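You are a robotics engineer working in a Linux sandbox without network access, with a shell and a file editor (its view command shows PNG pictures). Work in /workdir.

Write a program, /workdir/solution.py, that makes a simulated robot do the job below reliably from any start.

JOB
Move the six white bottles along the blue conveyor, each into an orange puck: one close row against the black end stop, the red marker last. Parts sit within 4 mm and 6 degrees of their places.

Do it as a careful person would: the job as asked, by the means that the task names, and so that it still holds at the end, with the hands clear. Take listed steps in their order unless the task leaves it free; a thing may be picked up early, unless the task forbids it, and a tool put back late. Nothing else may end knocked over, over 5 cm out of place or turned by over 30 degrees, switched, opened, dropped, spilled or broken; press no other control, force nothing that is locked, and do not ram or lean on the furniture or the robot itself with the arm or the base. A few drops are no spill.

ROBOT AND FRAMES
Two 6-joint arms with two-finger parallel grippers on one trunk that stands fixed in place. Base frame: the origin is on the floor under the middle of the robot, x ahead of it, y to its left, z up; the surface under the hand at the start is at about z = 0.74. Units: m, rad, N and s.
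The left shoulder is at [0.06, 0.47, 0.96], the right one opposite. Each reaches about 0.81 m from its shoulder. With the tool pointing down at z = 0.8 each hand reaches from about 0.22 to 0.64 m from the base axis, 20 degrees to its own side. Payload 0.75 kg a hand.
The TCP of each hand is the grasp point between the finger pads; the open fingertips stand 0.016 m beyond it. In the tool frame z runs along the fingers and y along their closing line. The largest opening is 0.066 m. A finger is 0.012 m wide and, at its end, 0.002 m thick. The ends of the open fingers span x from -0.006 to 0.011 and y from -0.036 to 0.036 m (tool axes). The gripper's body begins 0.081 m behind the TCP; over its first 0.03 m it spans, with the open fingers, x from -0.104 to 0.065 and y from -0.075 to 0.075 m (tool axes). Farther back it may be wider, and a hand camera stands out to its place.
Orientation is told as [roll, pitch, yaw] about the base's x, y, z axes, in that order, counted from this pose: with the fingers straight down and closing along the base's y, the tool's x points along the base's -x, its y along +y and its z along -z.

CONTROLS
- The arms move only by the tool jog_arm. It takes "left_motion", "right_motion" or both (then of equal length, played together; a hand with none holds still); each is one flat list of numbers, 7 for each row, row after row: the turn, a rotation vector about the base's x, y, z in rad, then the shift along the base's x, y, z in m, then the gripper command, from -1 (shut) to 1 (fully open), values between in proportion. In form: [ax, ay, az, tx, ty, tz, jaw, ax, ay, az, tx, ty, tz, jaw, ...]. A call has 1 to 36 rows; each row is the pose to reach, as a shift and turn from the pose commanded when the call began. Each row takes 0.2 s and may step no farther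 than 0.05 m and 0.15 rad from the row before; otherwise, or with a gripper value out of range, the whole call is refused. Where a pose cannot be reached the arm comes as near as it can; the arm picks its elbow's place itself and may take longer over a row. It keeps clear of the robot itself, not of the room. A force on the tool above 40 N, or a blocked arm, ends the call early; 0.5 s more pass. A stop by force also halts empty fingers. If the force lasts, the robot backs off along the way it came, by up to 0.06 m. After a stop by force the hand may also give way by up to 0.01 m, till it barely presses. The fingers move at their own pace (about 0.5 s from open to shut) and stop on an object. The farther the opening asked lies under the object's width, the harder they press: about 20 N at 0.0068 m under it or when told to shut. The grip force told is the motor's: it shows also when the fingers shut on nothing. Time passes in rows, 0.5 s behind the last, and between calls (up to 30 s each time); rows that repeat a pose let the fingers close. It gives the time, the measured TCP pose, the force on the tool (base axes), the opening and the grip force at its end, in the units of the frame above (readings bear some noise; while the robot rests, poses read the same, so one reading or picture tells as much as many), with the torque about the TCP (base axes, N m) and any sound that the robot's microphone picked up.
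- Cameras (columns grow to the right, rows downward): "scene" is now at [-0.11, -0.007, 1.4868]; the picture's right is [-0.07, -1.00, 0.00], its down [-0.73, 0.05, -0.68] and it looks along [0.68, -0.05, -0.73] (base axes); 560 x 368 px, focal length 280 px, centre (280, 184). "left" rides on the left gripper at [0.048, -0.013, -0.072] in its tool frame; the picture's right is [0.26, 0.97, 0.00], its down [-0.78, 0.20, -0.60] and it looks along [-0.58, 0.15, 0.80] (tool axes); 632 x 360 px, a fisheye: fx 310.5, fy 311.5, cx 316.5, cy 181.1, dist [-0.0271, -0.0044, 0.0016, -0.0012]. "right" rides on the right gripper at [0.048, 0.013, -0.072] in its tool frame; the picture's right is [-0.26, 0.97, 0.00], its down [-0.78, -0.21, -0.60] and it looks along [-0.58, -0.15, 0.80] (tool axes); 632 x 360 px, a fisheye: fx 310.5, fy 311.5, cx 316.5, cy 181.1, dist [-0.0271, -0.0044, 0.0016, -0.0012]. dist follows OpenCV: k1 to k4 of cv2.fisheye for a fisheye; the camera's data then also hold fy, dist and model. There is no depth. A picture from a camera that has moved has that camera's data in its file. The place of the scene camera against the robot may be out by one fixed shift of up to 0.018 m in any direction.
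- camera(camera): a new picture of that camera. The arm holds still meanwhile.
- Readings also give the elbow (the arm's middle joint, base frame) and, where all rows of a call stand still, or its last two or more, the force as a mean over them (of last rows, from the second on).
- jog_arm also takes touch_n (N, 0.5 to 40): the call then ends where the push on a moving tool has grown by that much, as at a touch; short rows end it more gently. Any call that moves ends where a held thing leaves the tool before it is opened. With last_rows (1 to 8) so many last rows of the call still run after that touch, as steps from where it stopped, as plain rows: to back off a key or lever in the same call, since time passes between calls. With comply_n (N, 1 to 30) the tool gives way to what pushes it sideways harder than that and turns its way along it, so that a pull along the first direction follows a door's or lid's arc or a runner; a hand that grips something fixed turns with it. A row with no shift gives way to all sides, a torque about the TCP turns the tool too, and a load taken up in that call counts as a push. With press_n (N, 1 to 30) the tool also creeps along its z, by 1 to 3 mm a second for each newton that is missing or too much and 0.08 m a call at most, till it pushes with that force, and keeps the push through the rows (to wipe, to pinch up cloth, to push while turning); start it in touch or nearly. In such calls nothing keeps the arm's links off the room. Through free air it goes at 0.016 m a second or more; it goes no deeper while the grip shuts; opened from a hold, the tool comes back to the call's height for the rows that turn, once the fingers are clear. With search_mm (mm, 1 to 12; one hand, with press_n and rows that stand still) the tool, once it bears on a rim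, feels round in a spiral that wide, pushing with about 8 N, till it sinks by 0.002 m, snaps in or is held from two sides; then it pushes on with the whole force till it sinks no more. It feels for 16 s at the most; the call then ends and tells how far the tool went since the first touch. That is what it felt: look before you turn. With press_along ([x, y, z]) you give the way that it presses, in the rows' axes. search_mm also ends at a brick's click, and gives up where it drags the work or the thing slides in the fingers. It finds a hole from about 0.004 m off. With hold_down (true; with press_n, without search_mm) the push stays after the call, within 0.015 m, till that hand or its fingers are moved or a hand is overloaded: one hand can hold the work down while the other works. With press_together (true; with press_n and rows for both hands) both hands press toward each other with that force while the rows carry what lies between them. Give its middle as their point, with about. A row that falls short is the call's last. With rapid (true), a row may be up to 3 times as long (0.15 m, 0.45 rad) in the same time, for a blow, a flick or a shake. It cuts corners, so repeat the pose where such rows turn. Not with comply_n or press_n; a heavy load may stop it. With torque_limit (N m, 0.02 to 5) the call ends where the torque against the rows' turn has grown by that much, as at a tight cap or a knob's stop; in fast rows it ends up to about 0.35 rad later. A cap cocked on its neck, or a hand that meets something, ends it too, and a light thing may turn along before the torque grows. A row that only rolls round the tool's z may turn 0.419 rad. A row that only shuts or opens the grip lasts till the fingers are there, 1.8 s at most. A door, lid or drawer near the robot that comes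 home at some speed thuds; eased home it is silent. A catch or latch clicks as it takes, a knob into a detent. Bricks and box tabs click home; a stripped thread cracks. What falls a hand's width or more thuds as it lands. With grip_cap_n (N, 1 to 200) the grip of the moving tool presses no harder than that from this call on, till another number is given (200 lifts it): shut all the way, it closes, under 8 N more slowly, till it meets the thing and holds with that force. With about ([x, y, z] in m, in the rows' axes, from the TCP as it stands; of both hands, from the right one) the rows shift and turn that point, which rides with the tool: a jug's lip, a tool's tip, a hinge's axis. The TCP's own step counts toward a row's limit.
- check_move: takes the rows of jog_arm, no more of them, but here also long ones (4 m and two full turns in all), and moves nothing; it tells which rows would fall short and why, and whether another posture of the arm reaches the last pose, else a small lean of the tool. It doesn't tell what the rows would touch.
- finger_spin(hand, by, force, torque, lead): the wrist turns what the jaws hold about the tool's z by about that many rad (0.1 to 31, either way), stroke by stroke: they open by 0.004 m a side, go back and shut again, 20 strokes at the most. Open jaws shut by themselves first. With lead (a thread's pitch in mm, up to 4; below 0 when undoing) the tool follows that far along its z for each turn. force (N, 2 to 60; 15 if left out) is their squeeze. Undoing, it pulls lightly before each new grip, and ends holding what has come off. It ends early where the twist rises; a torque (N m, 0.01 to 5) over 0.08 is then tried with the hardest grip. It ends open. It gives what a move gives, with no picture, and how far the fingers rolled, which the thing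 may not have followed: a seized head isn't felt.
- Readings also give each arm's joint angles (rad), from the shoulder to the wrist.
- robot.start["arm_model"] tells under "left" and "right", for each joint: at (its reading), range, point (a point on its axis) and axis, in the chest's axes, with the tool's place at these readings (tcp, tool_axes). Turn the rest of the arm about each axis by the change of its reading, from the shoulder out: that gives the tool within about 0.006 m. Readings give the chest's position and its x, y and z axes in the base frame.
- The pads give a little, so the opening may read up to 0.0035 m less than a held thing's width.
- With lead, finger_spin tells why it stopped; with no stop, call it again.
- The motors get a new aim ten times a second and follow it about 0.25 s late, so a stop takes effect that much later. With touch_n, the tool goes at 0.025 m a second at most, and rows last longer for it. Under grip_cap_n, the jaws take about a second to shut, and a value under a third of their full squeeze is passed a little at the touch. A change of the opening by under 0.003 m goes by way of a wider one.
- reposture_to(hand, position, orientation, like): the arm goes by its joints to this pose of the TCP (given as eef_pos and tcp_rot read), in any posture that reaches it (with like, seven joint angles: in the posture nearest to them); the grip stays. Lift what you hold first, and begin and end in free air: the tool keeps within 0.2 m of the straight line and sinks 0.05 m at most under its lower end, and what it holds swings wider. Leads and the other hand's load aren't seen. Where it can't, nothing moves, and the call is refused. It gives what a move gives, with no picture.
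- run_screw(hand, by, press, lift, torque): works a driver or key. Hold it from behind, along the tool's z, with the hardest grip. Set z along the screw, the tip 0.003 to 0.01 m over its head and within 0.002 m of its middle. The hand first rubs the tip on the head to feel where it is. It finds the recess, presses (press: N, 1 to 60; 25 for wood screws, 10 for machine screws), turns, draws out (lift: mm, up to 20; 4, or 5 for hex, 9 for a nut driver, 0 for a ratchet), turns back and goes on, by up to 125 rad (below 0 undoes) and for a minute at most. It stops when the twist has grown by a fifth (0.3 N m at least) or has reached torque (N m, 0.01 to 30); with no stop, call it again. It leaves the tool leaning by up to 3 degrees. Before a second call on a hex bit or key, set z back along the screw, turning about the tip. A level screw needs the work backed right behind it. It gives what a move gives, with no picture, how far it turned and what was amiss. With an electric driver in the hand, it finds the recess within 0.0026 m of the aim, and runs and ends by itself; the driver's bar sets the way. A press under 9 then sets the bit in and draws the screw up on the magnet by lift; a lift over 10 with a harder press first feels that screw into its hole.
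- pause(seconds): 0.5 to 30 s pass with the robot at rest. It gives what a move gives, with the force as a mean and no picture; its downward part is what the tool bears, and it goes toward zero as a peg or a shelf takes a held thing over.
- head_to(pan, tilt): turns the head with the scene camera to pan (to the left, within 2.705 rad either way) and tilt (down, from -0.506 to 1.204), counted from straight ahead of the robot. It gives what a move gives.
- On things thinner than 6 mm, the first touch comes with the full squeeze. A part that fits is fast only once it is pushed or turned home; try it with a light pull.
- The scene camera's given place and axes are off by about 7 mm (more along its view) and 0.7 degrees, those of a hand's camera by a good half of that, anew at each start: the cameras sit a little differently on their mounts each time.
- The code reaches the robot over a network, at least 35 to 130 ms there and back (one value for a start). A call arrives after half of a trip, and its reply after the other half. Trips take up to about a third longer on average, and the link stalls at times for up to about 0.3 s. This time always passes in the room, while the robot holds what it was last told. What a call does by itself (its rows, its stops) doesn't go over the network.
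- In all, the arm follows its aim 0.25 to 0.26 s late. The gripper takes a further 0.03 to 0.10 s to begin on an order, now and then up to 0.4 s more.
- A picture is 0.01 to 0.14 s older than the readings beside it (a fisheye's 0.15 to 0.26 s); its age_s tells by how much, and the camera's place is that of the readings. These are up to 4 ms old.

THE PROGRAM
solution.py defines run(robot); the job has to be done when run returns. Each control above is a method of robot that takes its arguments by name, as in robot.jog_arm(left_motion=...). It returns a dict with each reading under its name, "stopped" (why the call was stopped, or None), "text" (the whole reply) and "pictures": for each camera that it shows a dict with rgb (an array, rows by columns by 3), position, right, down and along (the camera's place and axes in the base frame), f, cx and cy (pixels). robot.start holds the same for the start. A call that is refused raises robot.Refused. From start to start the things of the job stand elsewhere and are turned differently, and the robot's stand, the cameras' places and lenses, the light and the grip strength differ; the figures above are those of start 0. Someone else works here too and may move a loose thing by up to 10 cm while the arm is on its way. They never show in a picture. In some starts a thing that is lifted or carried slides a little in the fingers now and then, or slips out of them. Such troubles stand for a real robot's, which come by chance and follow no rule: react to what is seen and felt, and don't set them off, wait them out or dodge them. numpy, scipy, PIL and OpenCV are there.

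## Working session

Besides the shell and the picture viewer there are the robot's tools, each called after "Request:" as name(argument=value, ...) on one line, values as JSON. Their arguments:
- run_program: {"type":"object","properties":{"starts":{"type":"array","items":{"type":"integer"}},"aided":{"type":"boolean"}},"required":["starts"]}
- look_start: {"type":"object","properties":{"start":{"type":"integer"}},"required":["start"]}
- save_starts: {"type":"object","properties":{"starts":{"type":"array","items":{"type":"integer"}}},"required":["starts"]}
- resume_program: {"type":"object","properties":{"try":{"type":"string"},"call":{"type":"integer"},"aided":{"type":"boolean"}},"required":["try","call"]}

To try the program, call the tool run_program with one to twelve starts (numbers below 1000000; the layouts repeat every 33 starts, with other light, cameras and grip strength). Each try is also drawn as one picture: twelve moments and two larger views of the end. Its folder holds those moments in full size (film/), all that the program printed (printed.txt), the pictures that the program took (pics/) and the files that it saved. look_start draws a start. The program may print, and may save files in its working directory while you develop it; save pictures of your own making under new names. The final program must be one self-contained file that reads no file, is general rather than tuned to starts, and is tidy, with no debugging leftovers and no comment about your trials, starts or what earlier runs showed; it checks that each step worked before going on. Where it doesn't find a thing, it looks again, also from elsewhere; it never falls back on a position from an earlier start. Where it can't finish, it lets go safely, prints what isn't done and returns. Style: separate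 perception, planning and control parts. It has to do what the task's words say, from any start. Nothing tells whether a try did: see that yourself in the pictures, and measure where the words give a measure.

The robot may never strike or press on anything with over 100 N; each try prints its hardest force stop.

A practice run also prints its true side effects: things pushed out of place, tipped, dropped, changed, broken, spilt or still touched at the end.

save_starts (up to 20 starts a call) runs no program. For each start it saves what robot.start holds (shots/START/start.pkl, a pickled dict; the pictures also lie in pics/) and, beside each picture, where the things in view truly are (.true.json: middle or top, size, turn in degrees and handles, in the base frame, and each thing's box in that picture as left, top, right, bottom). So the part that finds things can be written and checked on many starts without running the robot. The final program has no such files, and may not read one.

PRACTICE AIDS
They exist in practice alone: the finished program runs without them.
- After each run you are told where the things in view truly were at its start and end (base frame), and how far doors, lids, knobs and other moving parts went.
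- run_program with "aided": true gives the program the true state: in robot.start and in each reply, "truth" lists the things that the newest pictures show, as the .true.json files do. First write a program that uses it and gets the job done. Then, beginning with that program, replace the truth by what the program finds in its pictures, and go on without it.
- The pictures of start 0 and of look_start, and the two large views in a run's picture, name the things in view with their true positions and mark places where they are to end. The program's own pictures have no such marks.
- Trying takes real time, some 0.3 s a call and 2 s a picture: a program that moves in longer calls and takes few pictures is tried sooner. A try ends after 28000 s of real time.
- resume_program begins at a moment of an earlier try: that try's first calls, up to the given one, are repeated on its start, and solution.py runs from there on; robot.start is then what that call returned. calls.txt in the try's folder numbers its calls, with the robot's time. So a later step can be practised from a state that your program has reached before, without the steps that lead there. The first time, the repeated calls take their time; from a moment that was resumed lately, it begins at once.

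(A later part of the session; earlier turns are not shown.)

```bash
cd /workdir; ls; wc -l src/*.py devlog.py dv.py; cat src/a_model.py
```

```text
__pycache__
an1.py
an2.py
an3.py
an4.py
an5.py
an6.py
an7.py
an8.py
build.sh
devlog.py
dv.py
exp1.py
exp2.py
geo.py
pics
runs
shots
solution.py
src
start0
t1.py
t2.py
t3.py
t4.py
t5.py
t6.py
v
  179 src/a_model.py
  591 src/b_percep.py
  224 src/c_plan.py
  255 src/d_ctrl.py
  121 src/e_job.py
   72 devlog.py
   42 dv.py
 1484 total
"""Build a close row of bottles in pucks against the conveyor's end stop, the red marker last."""
from collections import namedtuple

import cv2
import numpy as np
from scipy.ndimage import gaussian_filter1d, map_coordinates
from scipy.spatial import ConvexHull
from scipy.spatial.transform import Rotation

# ======================================================================================
# Geometry: poses, the arms' kinematics and the shapes of the things
# ======================================================================================

HANDS = ("right", "left")
UP = np.array([0.0, 0.0, 1.0])


def turn(vector):
    return cv2.Rodrigues(np.asarray(vector, float))[0]


def turn_vector(matrix):
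    return Rotation.from_matrix(matrix).as_rotvec()


def about_y(angle):
    c, s = np.cos(angle), np.sin(angle)
    return np.array([[c, 0, s], [0, 1, 0], [-s, 0, c]])


def about_z(angle):
    c, s = np.cos(angle), np.sin(angle)
    return np.array([[c, -s, 0], [s, c, 0], [0, 0, 1]])


def length(vector):
    return np.linalg.norm(vector, axis=-1)


def unit(vector):
    return vector / np.maximum(length(vector), 1e-12)[..., None]


class Pose:
    """A rigid placement. `a @ b` chains poses, `a @ points` carries points."""

    def __init__(self, p=(0, 0, 0), R=None):
        self.p = np.array(p, float)
        self.R = np.eye(3) if R is None else R

    def __matmul__(self, other):
        if isinstance(other, Pose):
            return Pose(self.p + self.R @ other.p, self.R @ other.R)
        return np.asarray(other, float) @ self.R.T + self.p

    def inverse(self):
        return Pose(-self.R.T @ self.p, self.R.T)

    def shifted(self, shift):
        return Pose(self.p + shift, self.R)

    def turned(self, vector, pivot):
        rotation = turn(vector)
        return Pose(pivot + rotation @ (self.p - pivot), rotation @ self.R)

    def toward(self, other, share):
        return Pose(self.p + share * (other.p - self.p), turn(share * self.turn_to(other)) @ self.R)

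    def turn_to(self, other):
        return turn_vector(other.R @ self.R.T)

    def lean(self):
        return float(np.arccos(np.clip(self.R[2, 2], -1, 1)))


class Solid:
    """A convex body, for telling what hides what."""

    def __init__(self, corners):
        self.planes = np.unique(ConvexHull(corners).equations.round(7), axis=0)

    def blocks(self, eye, points):
        """Which of the sight lines from the eye to the points pass through the body."""
        slope = (points - eye) @ self.planes[:, :3].T
        reach = -(self.planes[:, :3] @ eye + self.planes[:, 3]) / np.where(slope == 0, 1e-12, slope)
        enter = np.where(slope < 0, reach, 0.0).max(axis=1)
        return enter < np.where(slope >= 0, reach, 1.0).min(axis=1).clip(max=1.0)


def box_corners(xs, ys, zs):
    return np.array([(x, y, z) for x in xs for y in ys for z in zs])


def ring(radius, z, angles):
    return np.stack([radius * np.cos(angles), radius * np.sin(angles), np.full(np.shape(angles), z)], -1)


def prism(radius, low, high):
    angles = np.linspace(0, 2 * np.pi, 12, endpoint=False)
    return Solid(np.vstack([ring(radius, low, angles), ring(radius, high, angles)]))


SHOULDER = {"left": np.array([0.06, 0.47, 0.96]), "right": np.array([0.06, -0.47, 0.96])}
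UPPER_ARM = np.array([0.05955, 0.0, 0.3])
FOREARM = 0.3
WRIST_TO_TCP = 0.19974
ELBOW_OFFSET = np.arctan2(UPPER_ARM[0], UPPER_ARM[2])
TOOL_DOWN = np.diag([-1.0, 1.0, -1.0])
MAX_OPENING = 0.066


def links(hand, q):
    """Poses of the upper arm, the forearm and the tool."""
    upper = Pose(SHOULDER[hand], about_z(q[0]) @ about_y(q[1]))
    fore = Pose(upper @ UPPER_ARM, upper.R @ about_y(q[2]))
    R = fore.R @ about_z(q[3]) @ about_y(q[4]) @ about_z(q[5])
    return upper, fore, Pose(fore.p + FOREARM * fore.R[:, 2] + WRIST_TO_TCP * R[:, 2], R)


def forward(hand, q):
    return links(hand, q)[2]


def inverse(hand, tool):
    """Joint angles with the elbow up; a pose out of reach gives a straight arm."""
    wrist = tool.p - WRIST_TO_TCP * tool.R[:, 2] - SHOULDER[hand]
    span, upper = length(wrist), length(UPPER_ARM)
    lift = np.arccos(np.clip((upper ** 2 + span ** 2 - FOREARM ** 2) / (2 * upper * span), -1, 1))
    bend = np.arccos(np.clip((span ** 2 - upper ** 2 - FOREARM ** 2) / (2 * upper * FOREARM), -1, 1))
    q0 = np.arctan2(wrist[1], wrist[0])
    q1 = np.arctan2(length(wrist[:2]), wrist[2]) - lift - ELBOW_OFFSET
    q2 = bend + ELBOW_OFFSET
    M = (about_z(q0) @ about_y(q1 + q2)).T @ tool.R
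    return np.array([q0, q1, q2, np.arctan2(M[1, 2], M[0, 2]), np.arccos(np.clip(M[2, 2], -1, 1)),
                     np.arctan2(M[2, 1], -M[2, 0])])


def tool_axes(heading, tilt):
    """Fingers closing level; they point down, swung out by tilt toward the heading."""
    return about_z(heading) @ about_y(-tilt) @ TOOL_DOWN


def read_tool(reply, hand):
    R = Rotation.from_euler("xyz", reply[hand + "_tcp_rot"]).as_matrix() @ TOOL_DOWN
    return Pose(reply[hand + "_eef_pos"], R)


# The finger on the tool's +y side, y counted from half the opening.
TIP = np.array([0.0029, 0.0, 0.016])
FINGER_BACK = np.array([[-0.0021, -0.0003, 0.016], [-0.0244, 0.0055, -0.05]])
FINGER_END = np.array([[-0.0021, -0.0003, 0.016], [0.0078, -0.0003, 0.016]])
FINGER_FRONT = np.array([[0.0078, 0.0007, 0.016], [0.0195, 0.0235, -0.04]])
FINGER_CORNERS = np.vstack([box_corners((-0.003, 0.009), (-0.001, 0.002), (0.0165,)),
                            box_corners((-0.025, 0.021), (0.004, 0.025), (-0.04,))])
KNUCKLE_CORNERS = np.vstack([box_corners((-0.025, 0.022), (0.003, 0.032), (-0.036,)),
                             box_corners((-0.028, 0.028), (0.004, 0.034), (-0.046, -0.08))])
BODY_CORNERS = box_corners((-0.104, 0.065), (-0.075, 0.075), (-0.081, -0.111))

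TABLE_Z = 0.74
BELT_Z = 0.802
BELT_LENGTH = 0.82
BELT_HALF_WIDTH = 0.028
FRAME_HALF_WIDTH = 0.036
RAIL_INNER, RAIL_OUTER, RAIL_FOOT, RAIL_TOP = 0.027, 0.0325, 0.004, 0.013
STOP_THICKNESS, STOP_GAP, STOP_HEIGHT = 0.012, 0.0035, 0.0352

PITCH = 0.05
PUCK_RADIUS, PUCK_HOLE, PUCK_HEIGHT, PUCK_FLOOR = 0.025, 0.0185, 0.028, 0.005
BOTTLE_RADIUS, LABEL_LOW, LABEL_HIGH = 0.0175, 0.0075, 0.0675
CAP_RADIUS, CAP_LOW, BOTTLE_HEIGHT = 0.014, 0.0805, 0.096
STEM_RADIUS, MARKER_HEIGHT = 0.012, 0.096
BOTTLES = 6

# Each kind of thing as a stack of cylinders: radius, foot, top.
SHAPES = {
    "puck": [(PUCK_RADIUS, 0.0, PUCK_HEIGHT)],
    "bottle": [(BOTTLE_RADIUS, 0.0, LABEL_HIGH), (CAP_RADIUS, CAP_LOW, BOTTLE_HEIGHT)],
    "marker": [(PUCK_RADIUS, 0.0, PUCK_HEIGHT), (STEM_RADIUS, PUCK_HEIGHT, MARKER_HEIGHT)],
}
```

```bash
cd /workdir; cat src/b_percep.py | head -520
```

```text
# ======================================================================================
# Perception: pictures, outlines, and one estimate of the things and of the arms' errors
# ======================================================================================


def ramp(value, low, high):
    return np.clip((value - low) / (high - low), 0.0, 1.0)


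class Picture:
    """A camera picture with its lens and its colour-balanced channels."""

    def __init__(self, data):
        self.focal = np.array([data["f"], data.get("fy", data["f"])], float)
        self.centre = np.array([data["cx"], data["cy"]], float)
        self.dist = np.array(data["dist"]) if data.get("model") == "fisheye" else None
        u, _, vt = np.linalg.svd(np.array([data["right"], data["down"], data["along"]], float).T)
        self.given_pose = Pose(data["position"], u @ vt)

        rgb = np.asarray(data["rgb"], np.float32)
        self.size = np.array(rgb.shape[1::-1])
        sparse = rgb[::4, ::4].reshape(-1, 3)
        top, low = sparse.max(axis=1), sparse.min(axis=1)
        plain = (top > 0.55 * np.percentile(top, 80)) & (top - low < 0.42 * top)
        red, green, blue = np.moveaxis(rgb / np.median(sparse[plain], axis=0), -1, 0)
        light = np.maximum(np.maximum(red, green), blue)
        warmth = (red - blue) / (red + blue + 0.25)
        yellowish = ramp((green - blue) / np.maximum(red - blue, 0.05), 0.14, 0.26)
        self.channels = {
            "warm": red - blue,
            "cold": np.maximum(blue - red, 0.0),
            "light": np.minimum(light, 0.9),
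            "dark": -np.minimum(light, 0.7),
            "white": red,
            "orange": ramp(warmth, 0.15, 0.3) * yellowish,
            "red": ramp(warmth, 0.15, 0.3) * (1 - yellowish),
            "blue": ramp(-warmth, 0.12, 0.22) * ramp(blue - red, 0.2, 0.36),
            "black": 1 - ramp(light, 0.35, 0.6),
            "pale": ramp(np.minimum(red, green), 0.45, 0.75),
            "cream": ramp(warmth, 0.0, 0.05) * ramp(green, 0.45, 0.75),
        }

    def project(self, points):
        """Pixels of points given in the camera's frame."""
        radial = np.maximum(length(points[..., :2]), 1e-12)
        angle = np.arctan2(radial, points[..., 2])
        if self.dist is None:
            spread = np.tan(np.minimum(angle, 1.4))
        else:
            angle = np.minimum(angle, 1.6)
            spread = angle * np.polyval([*self.dist[::-1], 1.0], angle ** 2)
        return points[..., :2] * (spread / radial)[..., None] * self.focal + self.centre

    def gradient(self, points):
        """How the pixels change with the points: n x 2 x 3."""
        pixels = self.project(points)
        return np.stack([(self.project(points + step) - pixels) / 1e-6 for step in 1e-6 * np.eye(3)], -1)

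    def contains(self, pixels, margin=4):
        inside = np.all((pixels > margin) & (pixels < self.size - 1 - margin), axis=-1)
        if self.dist is not None:
            inside &= length(pixels - self.centre) < self.size[0] / 2 - margin
        return inside

    def sample(self, channel, pixels):
        return map_coordinates(self.channels[channel], [pixels[..., 1], pixels[..., 0]], order=1, mode="nearest")

    def find_edges(self, channel, pixels, normals, reach):
        """Offset along each normal of the steepest fall of the channel, and how steep it is."""
        offsets = np.arange(-np.ceil(reach.max()) - 4, np.ceil(reach.max()) + 4.25, 0.5)
        probes = pixels[:, None] + normals[:, None] * offsets[:, None]
        fall = -2 * gaussian_filter1d(self.sample(channel, probes), 2.0, axis=1, order=1)
        nearness = np.abs(offsets) / reach[:, None]
        best = np.argmax(fall * (1 - 0.5 * nearness ** 2) * (nearness <= 1) * self.contains(probes), axis=1)
        best, rows = best.clip(1, len(offsets) - 2), np.arange(len(pixels))
        before, peak, after = fall[rows, best - 1], fall[rows, best], fall[rows, best + 1]
        offset = offsets[best] + 0.25 * (before - after) / np.minimum(before - 2 * peak + after, -1e-9)
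        return offset, np.where((peak >= before) & (peak >= after) & (nearness[rows, best] <= 1), peak, 0.0)


# ---- Outlines: points on an edge, with its tangent and the way out, in the thing's frame.

Outline = namedtuple("Outline", "name channel points tangents outward")
EDGE_CONTRAST = {"warm": 0.03, "cold": 0.04, "light": 0.04, "dark": 0.03, "white": 0.04}


def arc(name, channel, radius, z, angles, outward=None):
    radial = ring(1.0, 0.0, angles)
    outward = radial if outward is None else np.tile(outward, (len(angles), 1))
    return Outline(name, channel, ring(radius, z, angles), np.cross(UP, radial), outward)


def line(name, channel, start, end, outward, count):
    start, end = np.array(start), np.array(end)
    points = start + np.linspace(0.08, 0.92, count)[:, None] * (end - start)
    return Outline(name, channel, points, np.tile(unit(end - start), (count, 1)), np.tile(outward, (count, 1)))


def facing(eye, radius):
    """The bearing of the eye from a cylinder's axis, and half the angle of the side that it sees."""
    return np.arctan2(eye[1], eye[0]), np.arccos(min(1.0, radius / max(length(eye[:2]), 1e-9)))


def flanks(name, channel, eye, radius, low, high, count):
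    bearing, half = facing(eye, radius)
    return [line(name, channel, ring(radius, low, angle), ring(radius, high, angle), ring(1.0, 0.0, angle), count)
            for angle in (bearing - half, bearing + half) if half > 0.5]


def rim(name, channel, eye, radius, z, near, count, share=0.92):
    """The near or far part of a cylinder's rim, as part of its silhouette."""
    bearing, half = facing(eye, radius)
    angles = np.linspace(-share, share, count) * (half if near else np.pi - half) + bearing + (0 if near else np.pi)
    return [arc(name, channel, radius, z, angles)] if not near or half > 0.4 else []


def band_edge(name, eye, radius, z, outward):
    """Where a light band round a bottle ends on the dark glass."""
    bearing, half = facing(eye, radius)
    return [arc(name, "light", radius, z, bearing + half * np.linspace(-0.8, 0.8, 12), outward)] if half > 0.5 else []


def disc_outlines(name, eye):
    return (rim(name + " top", "warm", eye, PUCK_RADIUS, PUCK_HEIGHT, False, 18)
            + rim(name + " foot", "warm", eye, PUCK_RADIUS, 0.0, True, 12)
            + flanks(name + " side", "warm", eye, PUCK_RADIUS, 0.0, PUCK_HEIGHT, 4))


def puck_outlines(eye):
    angles = np.linspace(0, 2 * np.pi, 20, endpoint=False)
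    hole = arc("hole", "white", PUCK_HOLE, PUCK_HEIGHT, angles)
    return disc_outlines("puck", eye) + [hole._replace(outward=-hole.outward)]


def marker_outlines(eye):
    return (disc_outlines("base", eye) + rim("stem top", "warm", eye, STEM_RADIUS, MARKER_HEIGHT, False, 8)
            + flanks("stem side", "warm", eye, STEM_RADIUS, PUCK_HEIGHT + 0.015, MARKER_HEIGHT, 8))


def bottle_outlines(eye):
    return (band_edge("label top", eye, BOTTLE_RADIUS, LABEL_HIGH, UP)
            + band_edge("label foot", eye, BOTTLE_RADIUS, LABEL_LOW, -UP)
            + band_edge("cap foot", eye, CAP_RADIUS, CAP_LOW, -UP)
            + flanks("label side", "white", eye, BOTTLE_RADIUS, LABEL_LOW, LABEL_HIGH, 10)
            + flanks("cap side", "warm", eye, CAP_RADIUS, CAP_LOW, BOTTLE_HEIGHT, 3)
            + rim("cap top", "warm", eye, CAP_RADIUS, BOTTLE_HEIGHT, False, 10))


def belt_outlines(eye):
    """The borders of the blue: a rail's upper edge, the belt's own edge, and the stop."""
    found = []
    for side in (-1, 1):
        across = side * eye[0]
        rail = across > RAIL_INNER
        x, z = (RAIL_INNER, RAIL_TOP) if rail else (RAIL_INNER, RAIL_FOOT)
        name = "rail top" if rail else "rail foot"
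        if not rail and x + (x - across) * z / (eye[2] - z) > BELT_HALF_WIDTH:
            x, z, name = BELT_HALF_WIDTH, 0.0, "belt edge"
        outward = np.array([side, 0, 0]) if not rail else np.array([side, 0, -1.0])
        for start in np.arange(0.0, BELT_LENGTH - 0.1, 0.2):
            found.append(line(name, "cold", (side * x, start, z), (side * x, start + 0.2, z), outward, 14))
    if eye[1] > 0.01:
        found.append(line("stop foot", "cold", (-0.018, 0, STOP_GAP), (0.018, 0, STOP_GAP), (0, -1.0, 1.0), 8))
    for y, outward, shown in ((0.0, 1.0, eye[1] < -0.003), (-STOP_THICKNESS, -1.0, eye[1] > -STOP_THICKNESS)):
        if shown:
            found.append(line("stop top", "dark", (-0.033, y, STOP_HEIGHT), (0.033, y, STOP_HEIGHT), (0, outward, 1.0), 10))
    return found


def finger_outlines(opening):
    found = []
    for side in (-1, 1):
        for edge, outward, count in ((FINGER_BACK, (-1.0, 0, 0), 14), (FINGER_END, UP, 5), (FINGER_FRONT, (1.0, 0, 0), 14)):
            start, end = (edge + (0, opening / 2, 0)) * (1, side, 1)
            cut = (0.2, 0.8) if edge is FINGER_END else (0.0, 0.85)
            found.append(line("finger", "dark", *(start + share * (end - start) for share in cut), outward, count))
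    return found


OUTLINES = {"puck": puck_outlines, "bottle": bottle_outlines, "marker": marker_outlines, "belt": belt_outlines}
# Blur and shading shift each kind of edge outward by about so many pixels.
EDGE_SHIFT = {"puck top": -0.1, "puck foot": -0.8, "puck side": -0.35, "hole": 0.1, "base top": -0.45, "base foot": -0.55,
              "base side": -0.25, "stem top": 0.0, "stem side": -0.25, "label top": 0.1, "label foot": 0.25,
              "label side": 0.5, "cap foot": -0.15, "cap side": -0.1, "cap top": -0.5, "rail top": 0.3, "rail foot": 0.0,
              "belt edge": 0.3, "stop foot": -0.2, "stop top": -0.2, "finger": 0.0}
SOLIDS = {kind: [prism(r - 0.0003, low + 0.0005, high - 0.0005) for r, low, high in shape]
          for kind, shape in SHAPES.items()}
SOLIDS["belt"] = [Solid(box_corners(xs, ys, zs)) for xs, ys, zs in (
    ((-FRAME_HALF_WIDTH, FRAME_HALF_WIDTH), (-0.05, BELT_LENGTH), (TABLE_Z - BELT_Z, -0.001)),
    ((-RAIL_OUTER, -RAIL_INNER - 0.001), (0, BELT_LENGTH), (0.0, RAIL_TOP - 0.001)),
    ((RAIL_INNER + 0.001, RAIL_OUTER), (0, BELT_LENGTH), (RAIL_FOOT + 0.001, RAIL_TOP - 0.001)),
    ((-FRAME_HALF_WIDTH, FRAME_HALF_WIDTH), (0.001 - STOP_THICKNESS, -0.001), (STOP_GAP, STOP_HEIGHT - 0.001)))]
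FINGER_SOLIDS = {side: [Solid(corners * (1, side, 1)) for corners in (FINGER_CORNERS, KNUCKLE_CORNERS)] for side in (-1, 1)}
ARM_SOLIDS = (prism(0.06, 0.0, 0.32), prism(0.05, -0.04, 0.34),
              Solid(np.vstack([BODY_CORNERS, box_corners((-0.04, 0.04), (-0.04, 0.04), (-0.24,))])))


# ---- Templates: where a standing thing shows which colour, +x pointing at the camera.

def fan(radius, z, first, last, count):
    return ring(radius, z, np.radians(np.linspace(first, last, count)))


TEMPLATES = {
    "puck": [("orange", 1, fan(0.0215, PUCK_HEIGHT, 0, 330, 12)),
             ("orange", -1, np.vstack([fan(0.031, PUCK_HEIGHT, 90, 270, 7), fan(0.031, 0.0, -60, 60, 5)]))],
    "marker": [("red", 1, np.vstack([fan(0.02, PUCK_HEIGHT, -90, 90, 5), fan(0.025, 0.018, -50, 50, 3),
                                     [(0, 0, z) for z in (0.05, 0.07, 0.085, 0.094)]])),
               ("red", -1, np.vstack([fan(0.017, MARKER_HEIGHT, 90, 270, 5), fan(0.031, 0.003, -80, 80, 5)]))],
    "bottle": [("black", 1, fan(0.0165, 0.0725, -50, 50, 5)),
               ("pale", 1, np.vstack([fan(BOTTLE_RADIUS, z, -45, 45, 3) for z in (0.063, 0.047, 0.033)])),
               ("cream", 1, np.vstack([fan(CAP_RADIUS, 0.089, -45, 45, 3), fan(0.007, BOTTLE_HEIGHT, 0, 270, 4)])),
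               ("black", -1, fan(0.0235, 0.070, -90, 90, 2))],
}
TEMPLATE_MIDDLE = {"puck": PUCK_HEIGHT, "marker": 0.05, "bottle": 0.07}
TEMPLATE_PASS = {"puck": 0.55, "marker": 0.55, "bottle": 0.5}


def detect(picture, eye, kind, spots, hidden):
    """Those of the spots where a thing of the kind stands, the surest first."""
    to_camera = eye.inverse()
    toward = unit((eye.p - spots) * (1, 1, 0))
    axes = np.stack([toward, np.cross(UP, toward), np.broadcast_to(UP, spots.shape)], axis=1)
    score = np.ones(len(spots))
    for channel, sign, points in TEMPLATES[kind]:
        shown = np.ones((len(spots), len(points)), bool)
        places = spots[:, None] + points @ axes
        pixels = picture.project(to_camera @ places)
        shown = picture.contains(pixels, 1)
        value = picture.sample(channel, pixels)
        value = value if sign > 0 else 1 - value
        promising = np.flatnonzero((value * shown).mean(axis=1) > 0.3)
        shown[promising] &= ~hidden(places[promising].reshape(-1, 3)).reshape(-1, len(points))
        score *= (value * shown).sum(axis=1) / np.maximum(shown.sum(axis=1), (0.7 if sign > 0 else 0.5) * len(points))
        keep = score > TEMPLATE_PASS[kind]
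        spots, axes, score = spots[keep], axes[keep], score[keep]
    found = []
    while len(spots):
        distance = length(spots - spots[np.argmax(score)])
        weight = np.maximum(score - 0.88 * score.max(), 0) * (distance < 0.012)
        found.append(weight @ spots / weight.sum())
        spots, score = spots[distance > 0.03], score[distance > 0.03]
    return found


def grid(xs, ys, z, step):
    return box_corners(np.arange(*xs, step), np.arange(*ys, step), (z,))


def detect_belt(picture, eye):
    """The belt's rough pose: its origin at the foot of the stop, its y against the flow."""
    step = 0.004
    xs, ys = np.arange(0.35, 0.85, step), np.arange(-0.85, 0.85, step)
    plane = np.stack([*np.meshgrid(xs, ys, indexing="ij"), np.full((len(xs), len(ys)), BELT_Z)], -1)
    pixels = picture.project(eye.inverse() @ plane)
    blue = (picture.sample("blue", pixels) > 0.5) & picture.contains(pixels, 1)
    count, labels, stats, _ = cv2.connectedComponentsWithStats(blue.astype(np.uint8), connectivity=4)
    strips = [k for k in range(1, count) if stats[k, cv2.CC_STAT_WIDTH] * step > 0.3
              and 0.02 < stats[k, cv2.CC_STAT_AREA] / stats[k, cv2.CC_STAT_WIDTH] * step < 0.065]
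    if not strips:
        return None
    strip = plane[labels == max(strips, key=lambda k: stats[k, cv2.CC_STAT_AREA])]
    end = np.percentile(strip[:, 1], 0.4)
    free = strip[(strip[:, 1] > end + 0.03) & (strip[:, 1] < end + 0.4)]
    slope, x = np.polyfit(free[:, 1] - end, free[:, 0], 1)
    return Pose((x - 0.003, end + 0.004, BELT_Z), about_z(-np.arctan(slope)))


# ---- The estimate

class Belief:
    """A Gaussian over named blocks of numbers."""

    def __init__(self):
        self.mean, self.cov, self.block = np.zeros(0), np.zeros((0, 0)), {}

    def restart(self, key, sigma):
        if key not in self.block:
            self.block[key] = np.arange(len(self.mean), len(self.mean) + len(sigma))
            self.mean, self.cov = np.pad(self.mean, (0, len(sigma))), np.pad(self.cov, (0, len(sigma)))
        at = self.block[key]
        self.mean[at] = self.cov[at] = self.cov[:, at] = 0.0
        self.loosen(key, np.maximum(sigma, 1e-6))

    def loosen(self, key, sigma):
        at = self.block[key]
        self.cov[at, at] += np.square(sigma)

    def solve(self, rows, misfit):
        """The mean and covariance once `rows @ change = misfit` is measured with unit noise."""
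        cov = np.linalg.solve(np.eye(len(self.mean)) + self.cov @ (rows.T @ rows), self.cov)
        return self.mean + cov @ (rows.T @ misfit), (cov + cov.T) / 2


class Thing:
    """One thing: `base` is its pose in the room, or in the tool of its holder, before correction."""

    def __init__(self, kind, name):
        self.kind, self.name = kind, name
        self.base = self.holder = None
        self.pivot = np.zeros(3)
        self.confirmed = self.missing = False


Edges = namedtuple("Edges", "owner name rows misfit sharp scale pixels normals")

# Per arm: joint zeros, shift of the shoulder, shift and turn of the camera on its mount.
ARM_DOUBT = np.r_[0.015, 0.012, 0.012, 0.06, 0.025, 0.06, [0.006] * 3, [0.004] * 3, [0.005] * 3]
ARM_DRIFT = np.r_[[0.0004] * 3, [0.001] * 3, [0.0002] * 3, [0.0] * 6]
SCENE_DOUBT = np.r_[[0.013] * 3, [0.012] * 3]
SCENE_DRIFT = np.r_[[0.0002] * 3, [0.0004] * 3]
THING_DRIFT = np.r_[0.0001, 0.0001, [0.0] * 4]


def sliding(sigma):
    """The doubt about a thing that stands on a level surface."""
    return np.array([sigma, sigma, 0.0002, 0, 0, 0])


class World:
    """Keeps track of all things and learns, from the same pictures, where the hands truly are."""

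    def __init__(self, start):
        self.belief = Belief()
        self.belief.restart("scene", SCENE_DOUBT)
        self.belief.restart("bias", np.ones(len(EDGE_SHIFT)))
        self.mounts, self.joints, self.opening = {}, {}, {}
        for hand in HANDS:
            self.belief.restart(hand, ARM_DOUBT)
            self.mounts[hand] = read_tool(start, hand).inverse() @ Picture(start["pictures"][hand]).given_pose
        self.belt = Thing("belt", "belt")
        self.pucks = [Thing("puck", f"puck {k + 1}") for k in range(BOTTLES)]
        self.bottles = [Thing("bottle", f"bottle {k + 1}") for k in range(BOTTLES)]
        self.marker = Thing("marker", "marker")
        self.things = [self.marker] + self.pucks + self.bottles
        for thing in self.things + [self.belt]:
            self.belief.restart(thing.name, np.zeros(6))
        self.note(start)

    def note(self, reply):
        for hand in HANDS:
            self.joints[hand] = inverse(hand, read_tool(reply, hand))
            self.opening[hand] = reply[hand + "_opening"]

    # Poses under the present estimate, or under the trial values `state`.

    def values(self, key, state=None):
        return (self.belief.mean if state is None else state)[self.belief.block[key]]

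    def tool(self, hand, state=None):
        return self.tool_at(hand, self.joints[hand], state)

    def tool_at(self, hand, joints, state=None):
        errors = self.values(hand, state)
        return forward(hand, joints + errors[:6]).shifted(errors[6:9])

    def joints_for(self, hand, tool):
        """The joint readings at which the tool truly has this pose."""
        errors = self.values(hand)
        return inverse(hand, tool.shifted(-errors[6:9])) - errors[:6]

    def own_pose(self, thing, state=None):
        change = self.values(thing.name, state)
        return thing.base.turned(change[3:], thing.pivot).shifted(change[:3])

    def pose(self, thing, state=None):
        pose = self.own_pose(thing, state)
        return self.tool(thing.holder, state) @ pose if thing.holder else pose

    def eye(self, camera, picture, state=None):
        errors = self.values(camera, state)[-6:]
        mount = picture.given_pose if camera == "scene" else self.mounts[camera]
        mount = mount.turned(errors[3:], mount.p).shifted(errors[:3])
        return mount if camera == "scene" else self.tool(camera, state) @ mount

    def known(self):
        return [thing for thing in self.things if thing.base is not None]

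    def put(self, thing, pose, doubt):
        thing.base, thing.pivot, thing.holder, thing.missing = pose, pose.p, None, False
        self.belief.restart(thing.name, doubt)

    def attach(self, thing, hand, grip, doubt):
        thing.base, thing.pivot, thing.holder = grip, TIP, hand
        self.belief.restart(thing.name, doubt)

    def doubt(self, thing, sigma):
        self.belief.loosen(thing.name, sigma)

    # Reading a picture.

    def observe(self, camera, picture, fingers=False):
        """Update the estimate; afterwards each thing tells whether it was confirmed or is missing."""
        self.belief.restart("bias", np.ones(len(EDGE_SHIFT)))
        self.belief.loosen(camera, SCENE_DRIFT if camera == "scene" else ARM_DRIFT)
        if camera != "scene":
            self.joints[camera] = inverse(camera, picture.given_pose @ self.mounts[camera].inverse())
        for thing in self.known():
            if not thing.holder:
                self.doubt(thing, THING_DRIFT)
        if fingers:
            self.fit(camera, picture, [camera], (36, 24, 12, 6, 3, 3))
            return
        if self.belt.base is None:
            pose = detect_belt(picture, self.eye(camera, picture))
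            if pose is None:
                return
            self.put(self.belt, pose, np.array([0.015, 0.015, 0.0002, 0, 0, 0.02]))
            self.fit(camera, picture, [self.belt], (8, 5, 3, 2))
        detected = self.match(camera, picture)
        owners = [self.belt] + self.known()
        while True:
            before = self.belief.mean.copy(), self.belief.cov.copy()
            support = self.fit(camera, picture, owners, (16, 8, 4, 2.5, 2.5))
            for thing in self.things:
                shown, agreeing = support.get(thing, (0, 0))
                if thing in owners or thing.base is None:
                    thing.confirmed = agreeing >= max(12, 0.45 * shown)
                    if thing.confirmed or (shown >= 30 and thing not in detected):
                        thing.missing = not thing.confirmed and agreeing < 0.3 * shown
            misleading = [thing for thing in owners[1:] if not thing.confirmed and support.get(thing, (0, 0))[1]]
            if not misleading:
                return
            self.belief.mean, self.belief.cov = before
            owners = [owner for owner in owners if owner not in misleading]

    def twist_rows(self, pose_under, keys, state):
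        """A pose, and how it moves with the state: 6 x n, as a twist about the origin."""
        pose, rows = pose_under(state), np.zeros((6, len(state)))
        for at in np.concatenate([self.belief.block[key] for key in keys if key]):
            trial = state.copy()
            trial[at] += 1e-6
            moved = pose_under(trial)
            skew = moved.R @ pose.R.T
            spin = np.array([skew[2, 1], skew[0, 2], skew[1, 0]]) / 1e-6
            rows[:, at] = np.r_[(moved.p - pose.p) / 1e-6 - np.cross(spin, pose.p), spin]
        return pose, rows

    def eye_rows(self, camera, picture, state):
        return self.twist_rows(lambda trial: self.eye(camera, picture, trial), [camera], state)

    def owner_rows(self, owner, state):
        if owner in HANDS:
            return self.twist_rows(lambda trial: self.tool(owner, trial), [owner], state)
        return self.twist_rows(lambda trial: self.pose(owner, trial), [owner.name, owner.holder], state)

    def screens(self, camera, things):
        """The solids that can stand in a camera's way, with their poses."""
        found = [(self.pose(thing), solid) for thing in things for solid in SOLIDS[thing.kind]]
        for hand in HANDS:
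            upper, fore, _ = links(hand, self.joints[hand])
            tool = self.tool(hand)
            if hand != camera:
                found += zip((upper, fore, tool), ARM_SOLIDS)
            for side, solids in FINGER_SOLIDS.items():
                found += [(tool @ Pose((0, side * self.opening[hand] / 2, 0)), solid) for solid in solids]
        return [(pose.inverse(), solid) for pose, solid in found]

    @staticmethod
    def hidden(screens, eye, points):
        blocked = np.zeros(len(points), bool)
        for to_own, solid in screens:
            blocked |= solid.blocks(to_own @ eye.p, to_own @ points)
        return blocked

    def sightings(self, camera, picture):
        """Rough places of the standing things that the picture shows: (kind, foot)."""
        eye, belt = self.eye(camera, picture), self.pose(self.belt)
        screens = self.screens(camera, [self.belt] + [thing for thing in self.things if thing.holder])
        table = belt @ grid((-0.42, -0.045), (-0.12, BELT_LENGTH + 0.1), TABLE_Z - BELT_Z, 0.004)
        lane = belt @ grid((-0.021, 0.022), (0.0, BELT_LENGTH), 0.0, 0.003)
        return [(kind, spot) for kind in TEMPLATES for spots in (table, lane)
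                for spot in detect(picture, eye, kind, spots, lambda points: self.hidden(screens, eye, points))]

    def match(self, camera, picture):
        """Pair the sightings with the things, the plainest first; a thing that has moved starts afresh."""
        eye = self.eye(camera, picture)
        sightings = [(kind, spot, picture.project(eye.inverse() @ (spot + UP * TEMPLATE_MIDDLE[kind])))
                     for kind, spot in self.sightings(camera, picture)]
        matched = []
        while True:
            pairs = []
            view = self.eye_rows(camera, picture, self.belief.mean)
            for thing in self.known():
                near = [k for k, (kind, spot, _) in enumerate(sightings) if kind == thing.kind and thing not in matched
                        and not thing.holder and np.all(np.abs(spot - thing.base.p) < (0.08, 0.08, 0.02))]
                if near:
                    pixel, rows, noise = self.expected(thing, picture, view)
                    spread = np.linalg.inv(rows @ self.belief.cov @ rows.T + noise ** 2 * np.eye(2))
                    for k in near:
                        misfit = sightings[k][2] - pixel
                        pairs.append((misfit @ spread @ misfit, k, thing, rows / noise, misfit / noise))
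            if not pairs or min(pair[0] for pair in pairs) > 12:
                break
            _, k, thing, rows, misfit = min(pairs, key=lambda pair: pair[0] + 4 * (pair[2].kind == "bottle"))
            self.belief.mean, self.belief.cov = self.belief.solve(rows, misfit)
            matched.append(thing)
            del sightings[k]
        for kind, spot, pixel in sightings:
            thing = self.stray(camera, picture, kind, spot, matched)
            if thing:
                self.put(thing, Pose(spot), sliding(0.05))
                now, rows, noise = self.expected(thing, picture, self.eye_rows(camera, picture, self.belief.mean))
                self.belief.mean, self.belief.cov = self.belief.solve(rows / noise, (pixel - now) / noise)
                matched.append(thing)
        return matched

    def stray(self, camera, picture, kind, spot, matched):
        """The thing that an unexplained sighting must be, if any."""
        free = [thing for thing in self.things if thing.kind == kind and thing not in matched and not thing.holder]
        placed = [thing for thing in free if thing.base is not None]
        close = [thing for thing in placed if length(self.pose(thing).p - spot) < 0.035]
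        gone = [thing for thing in placed if thing.missing]
        choice = close or gone
        if choice:
            return min(choice, key=lambda thing: length(self.pose(thing).p - spot))
        return next((thing for thing in free if thing.base is None), None)
```

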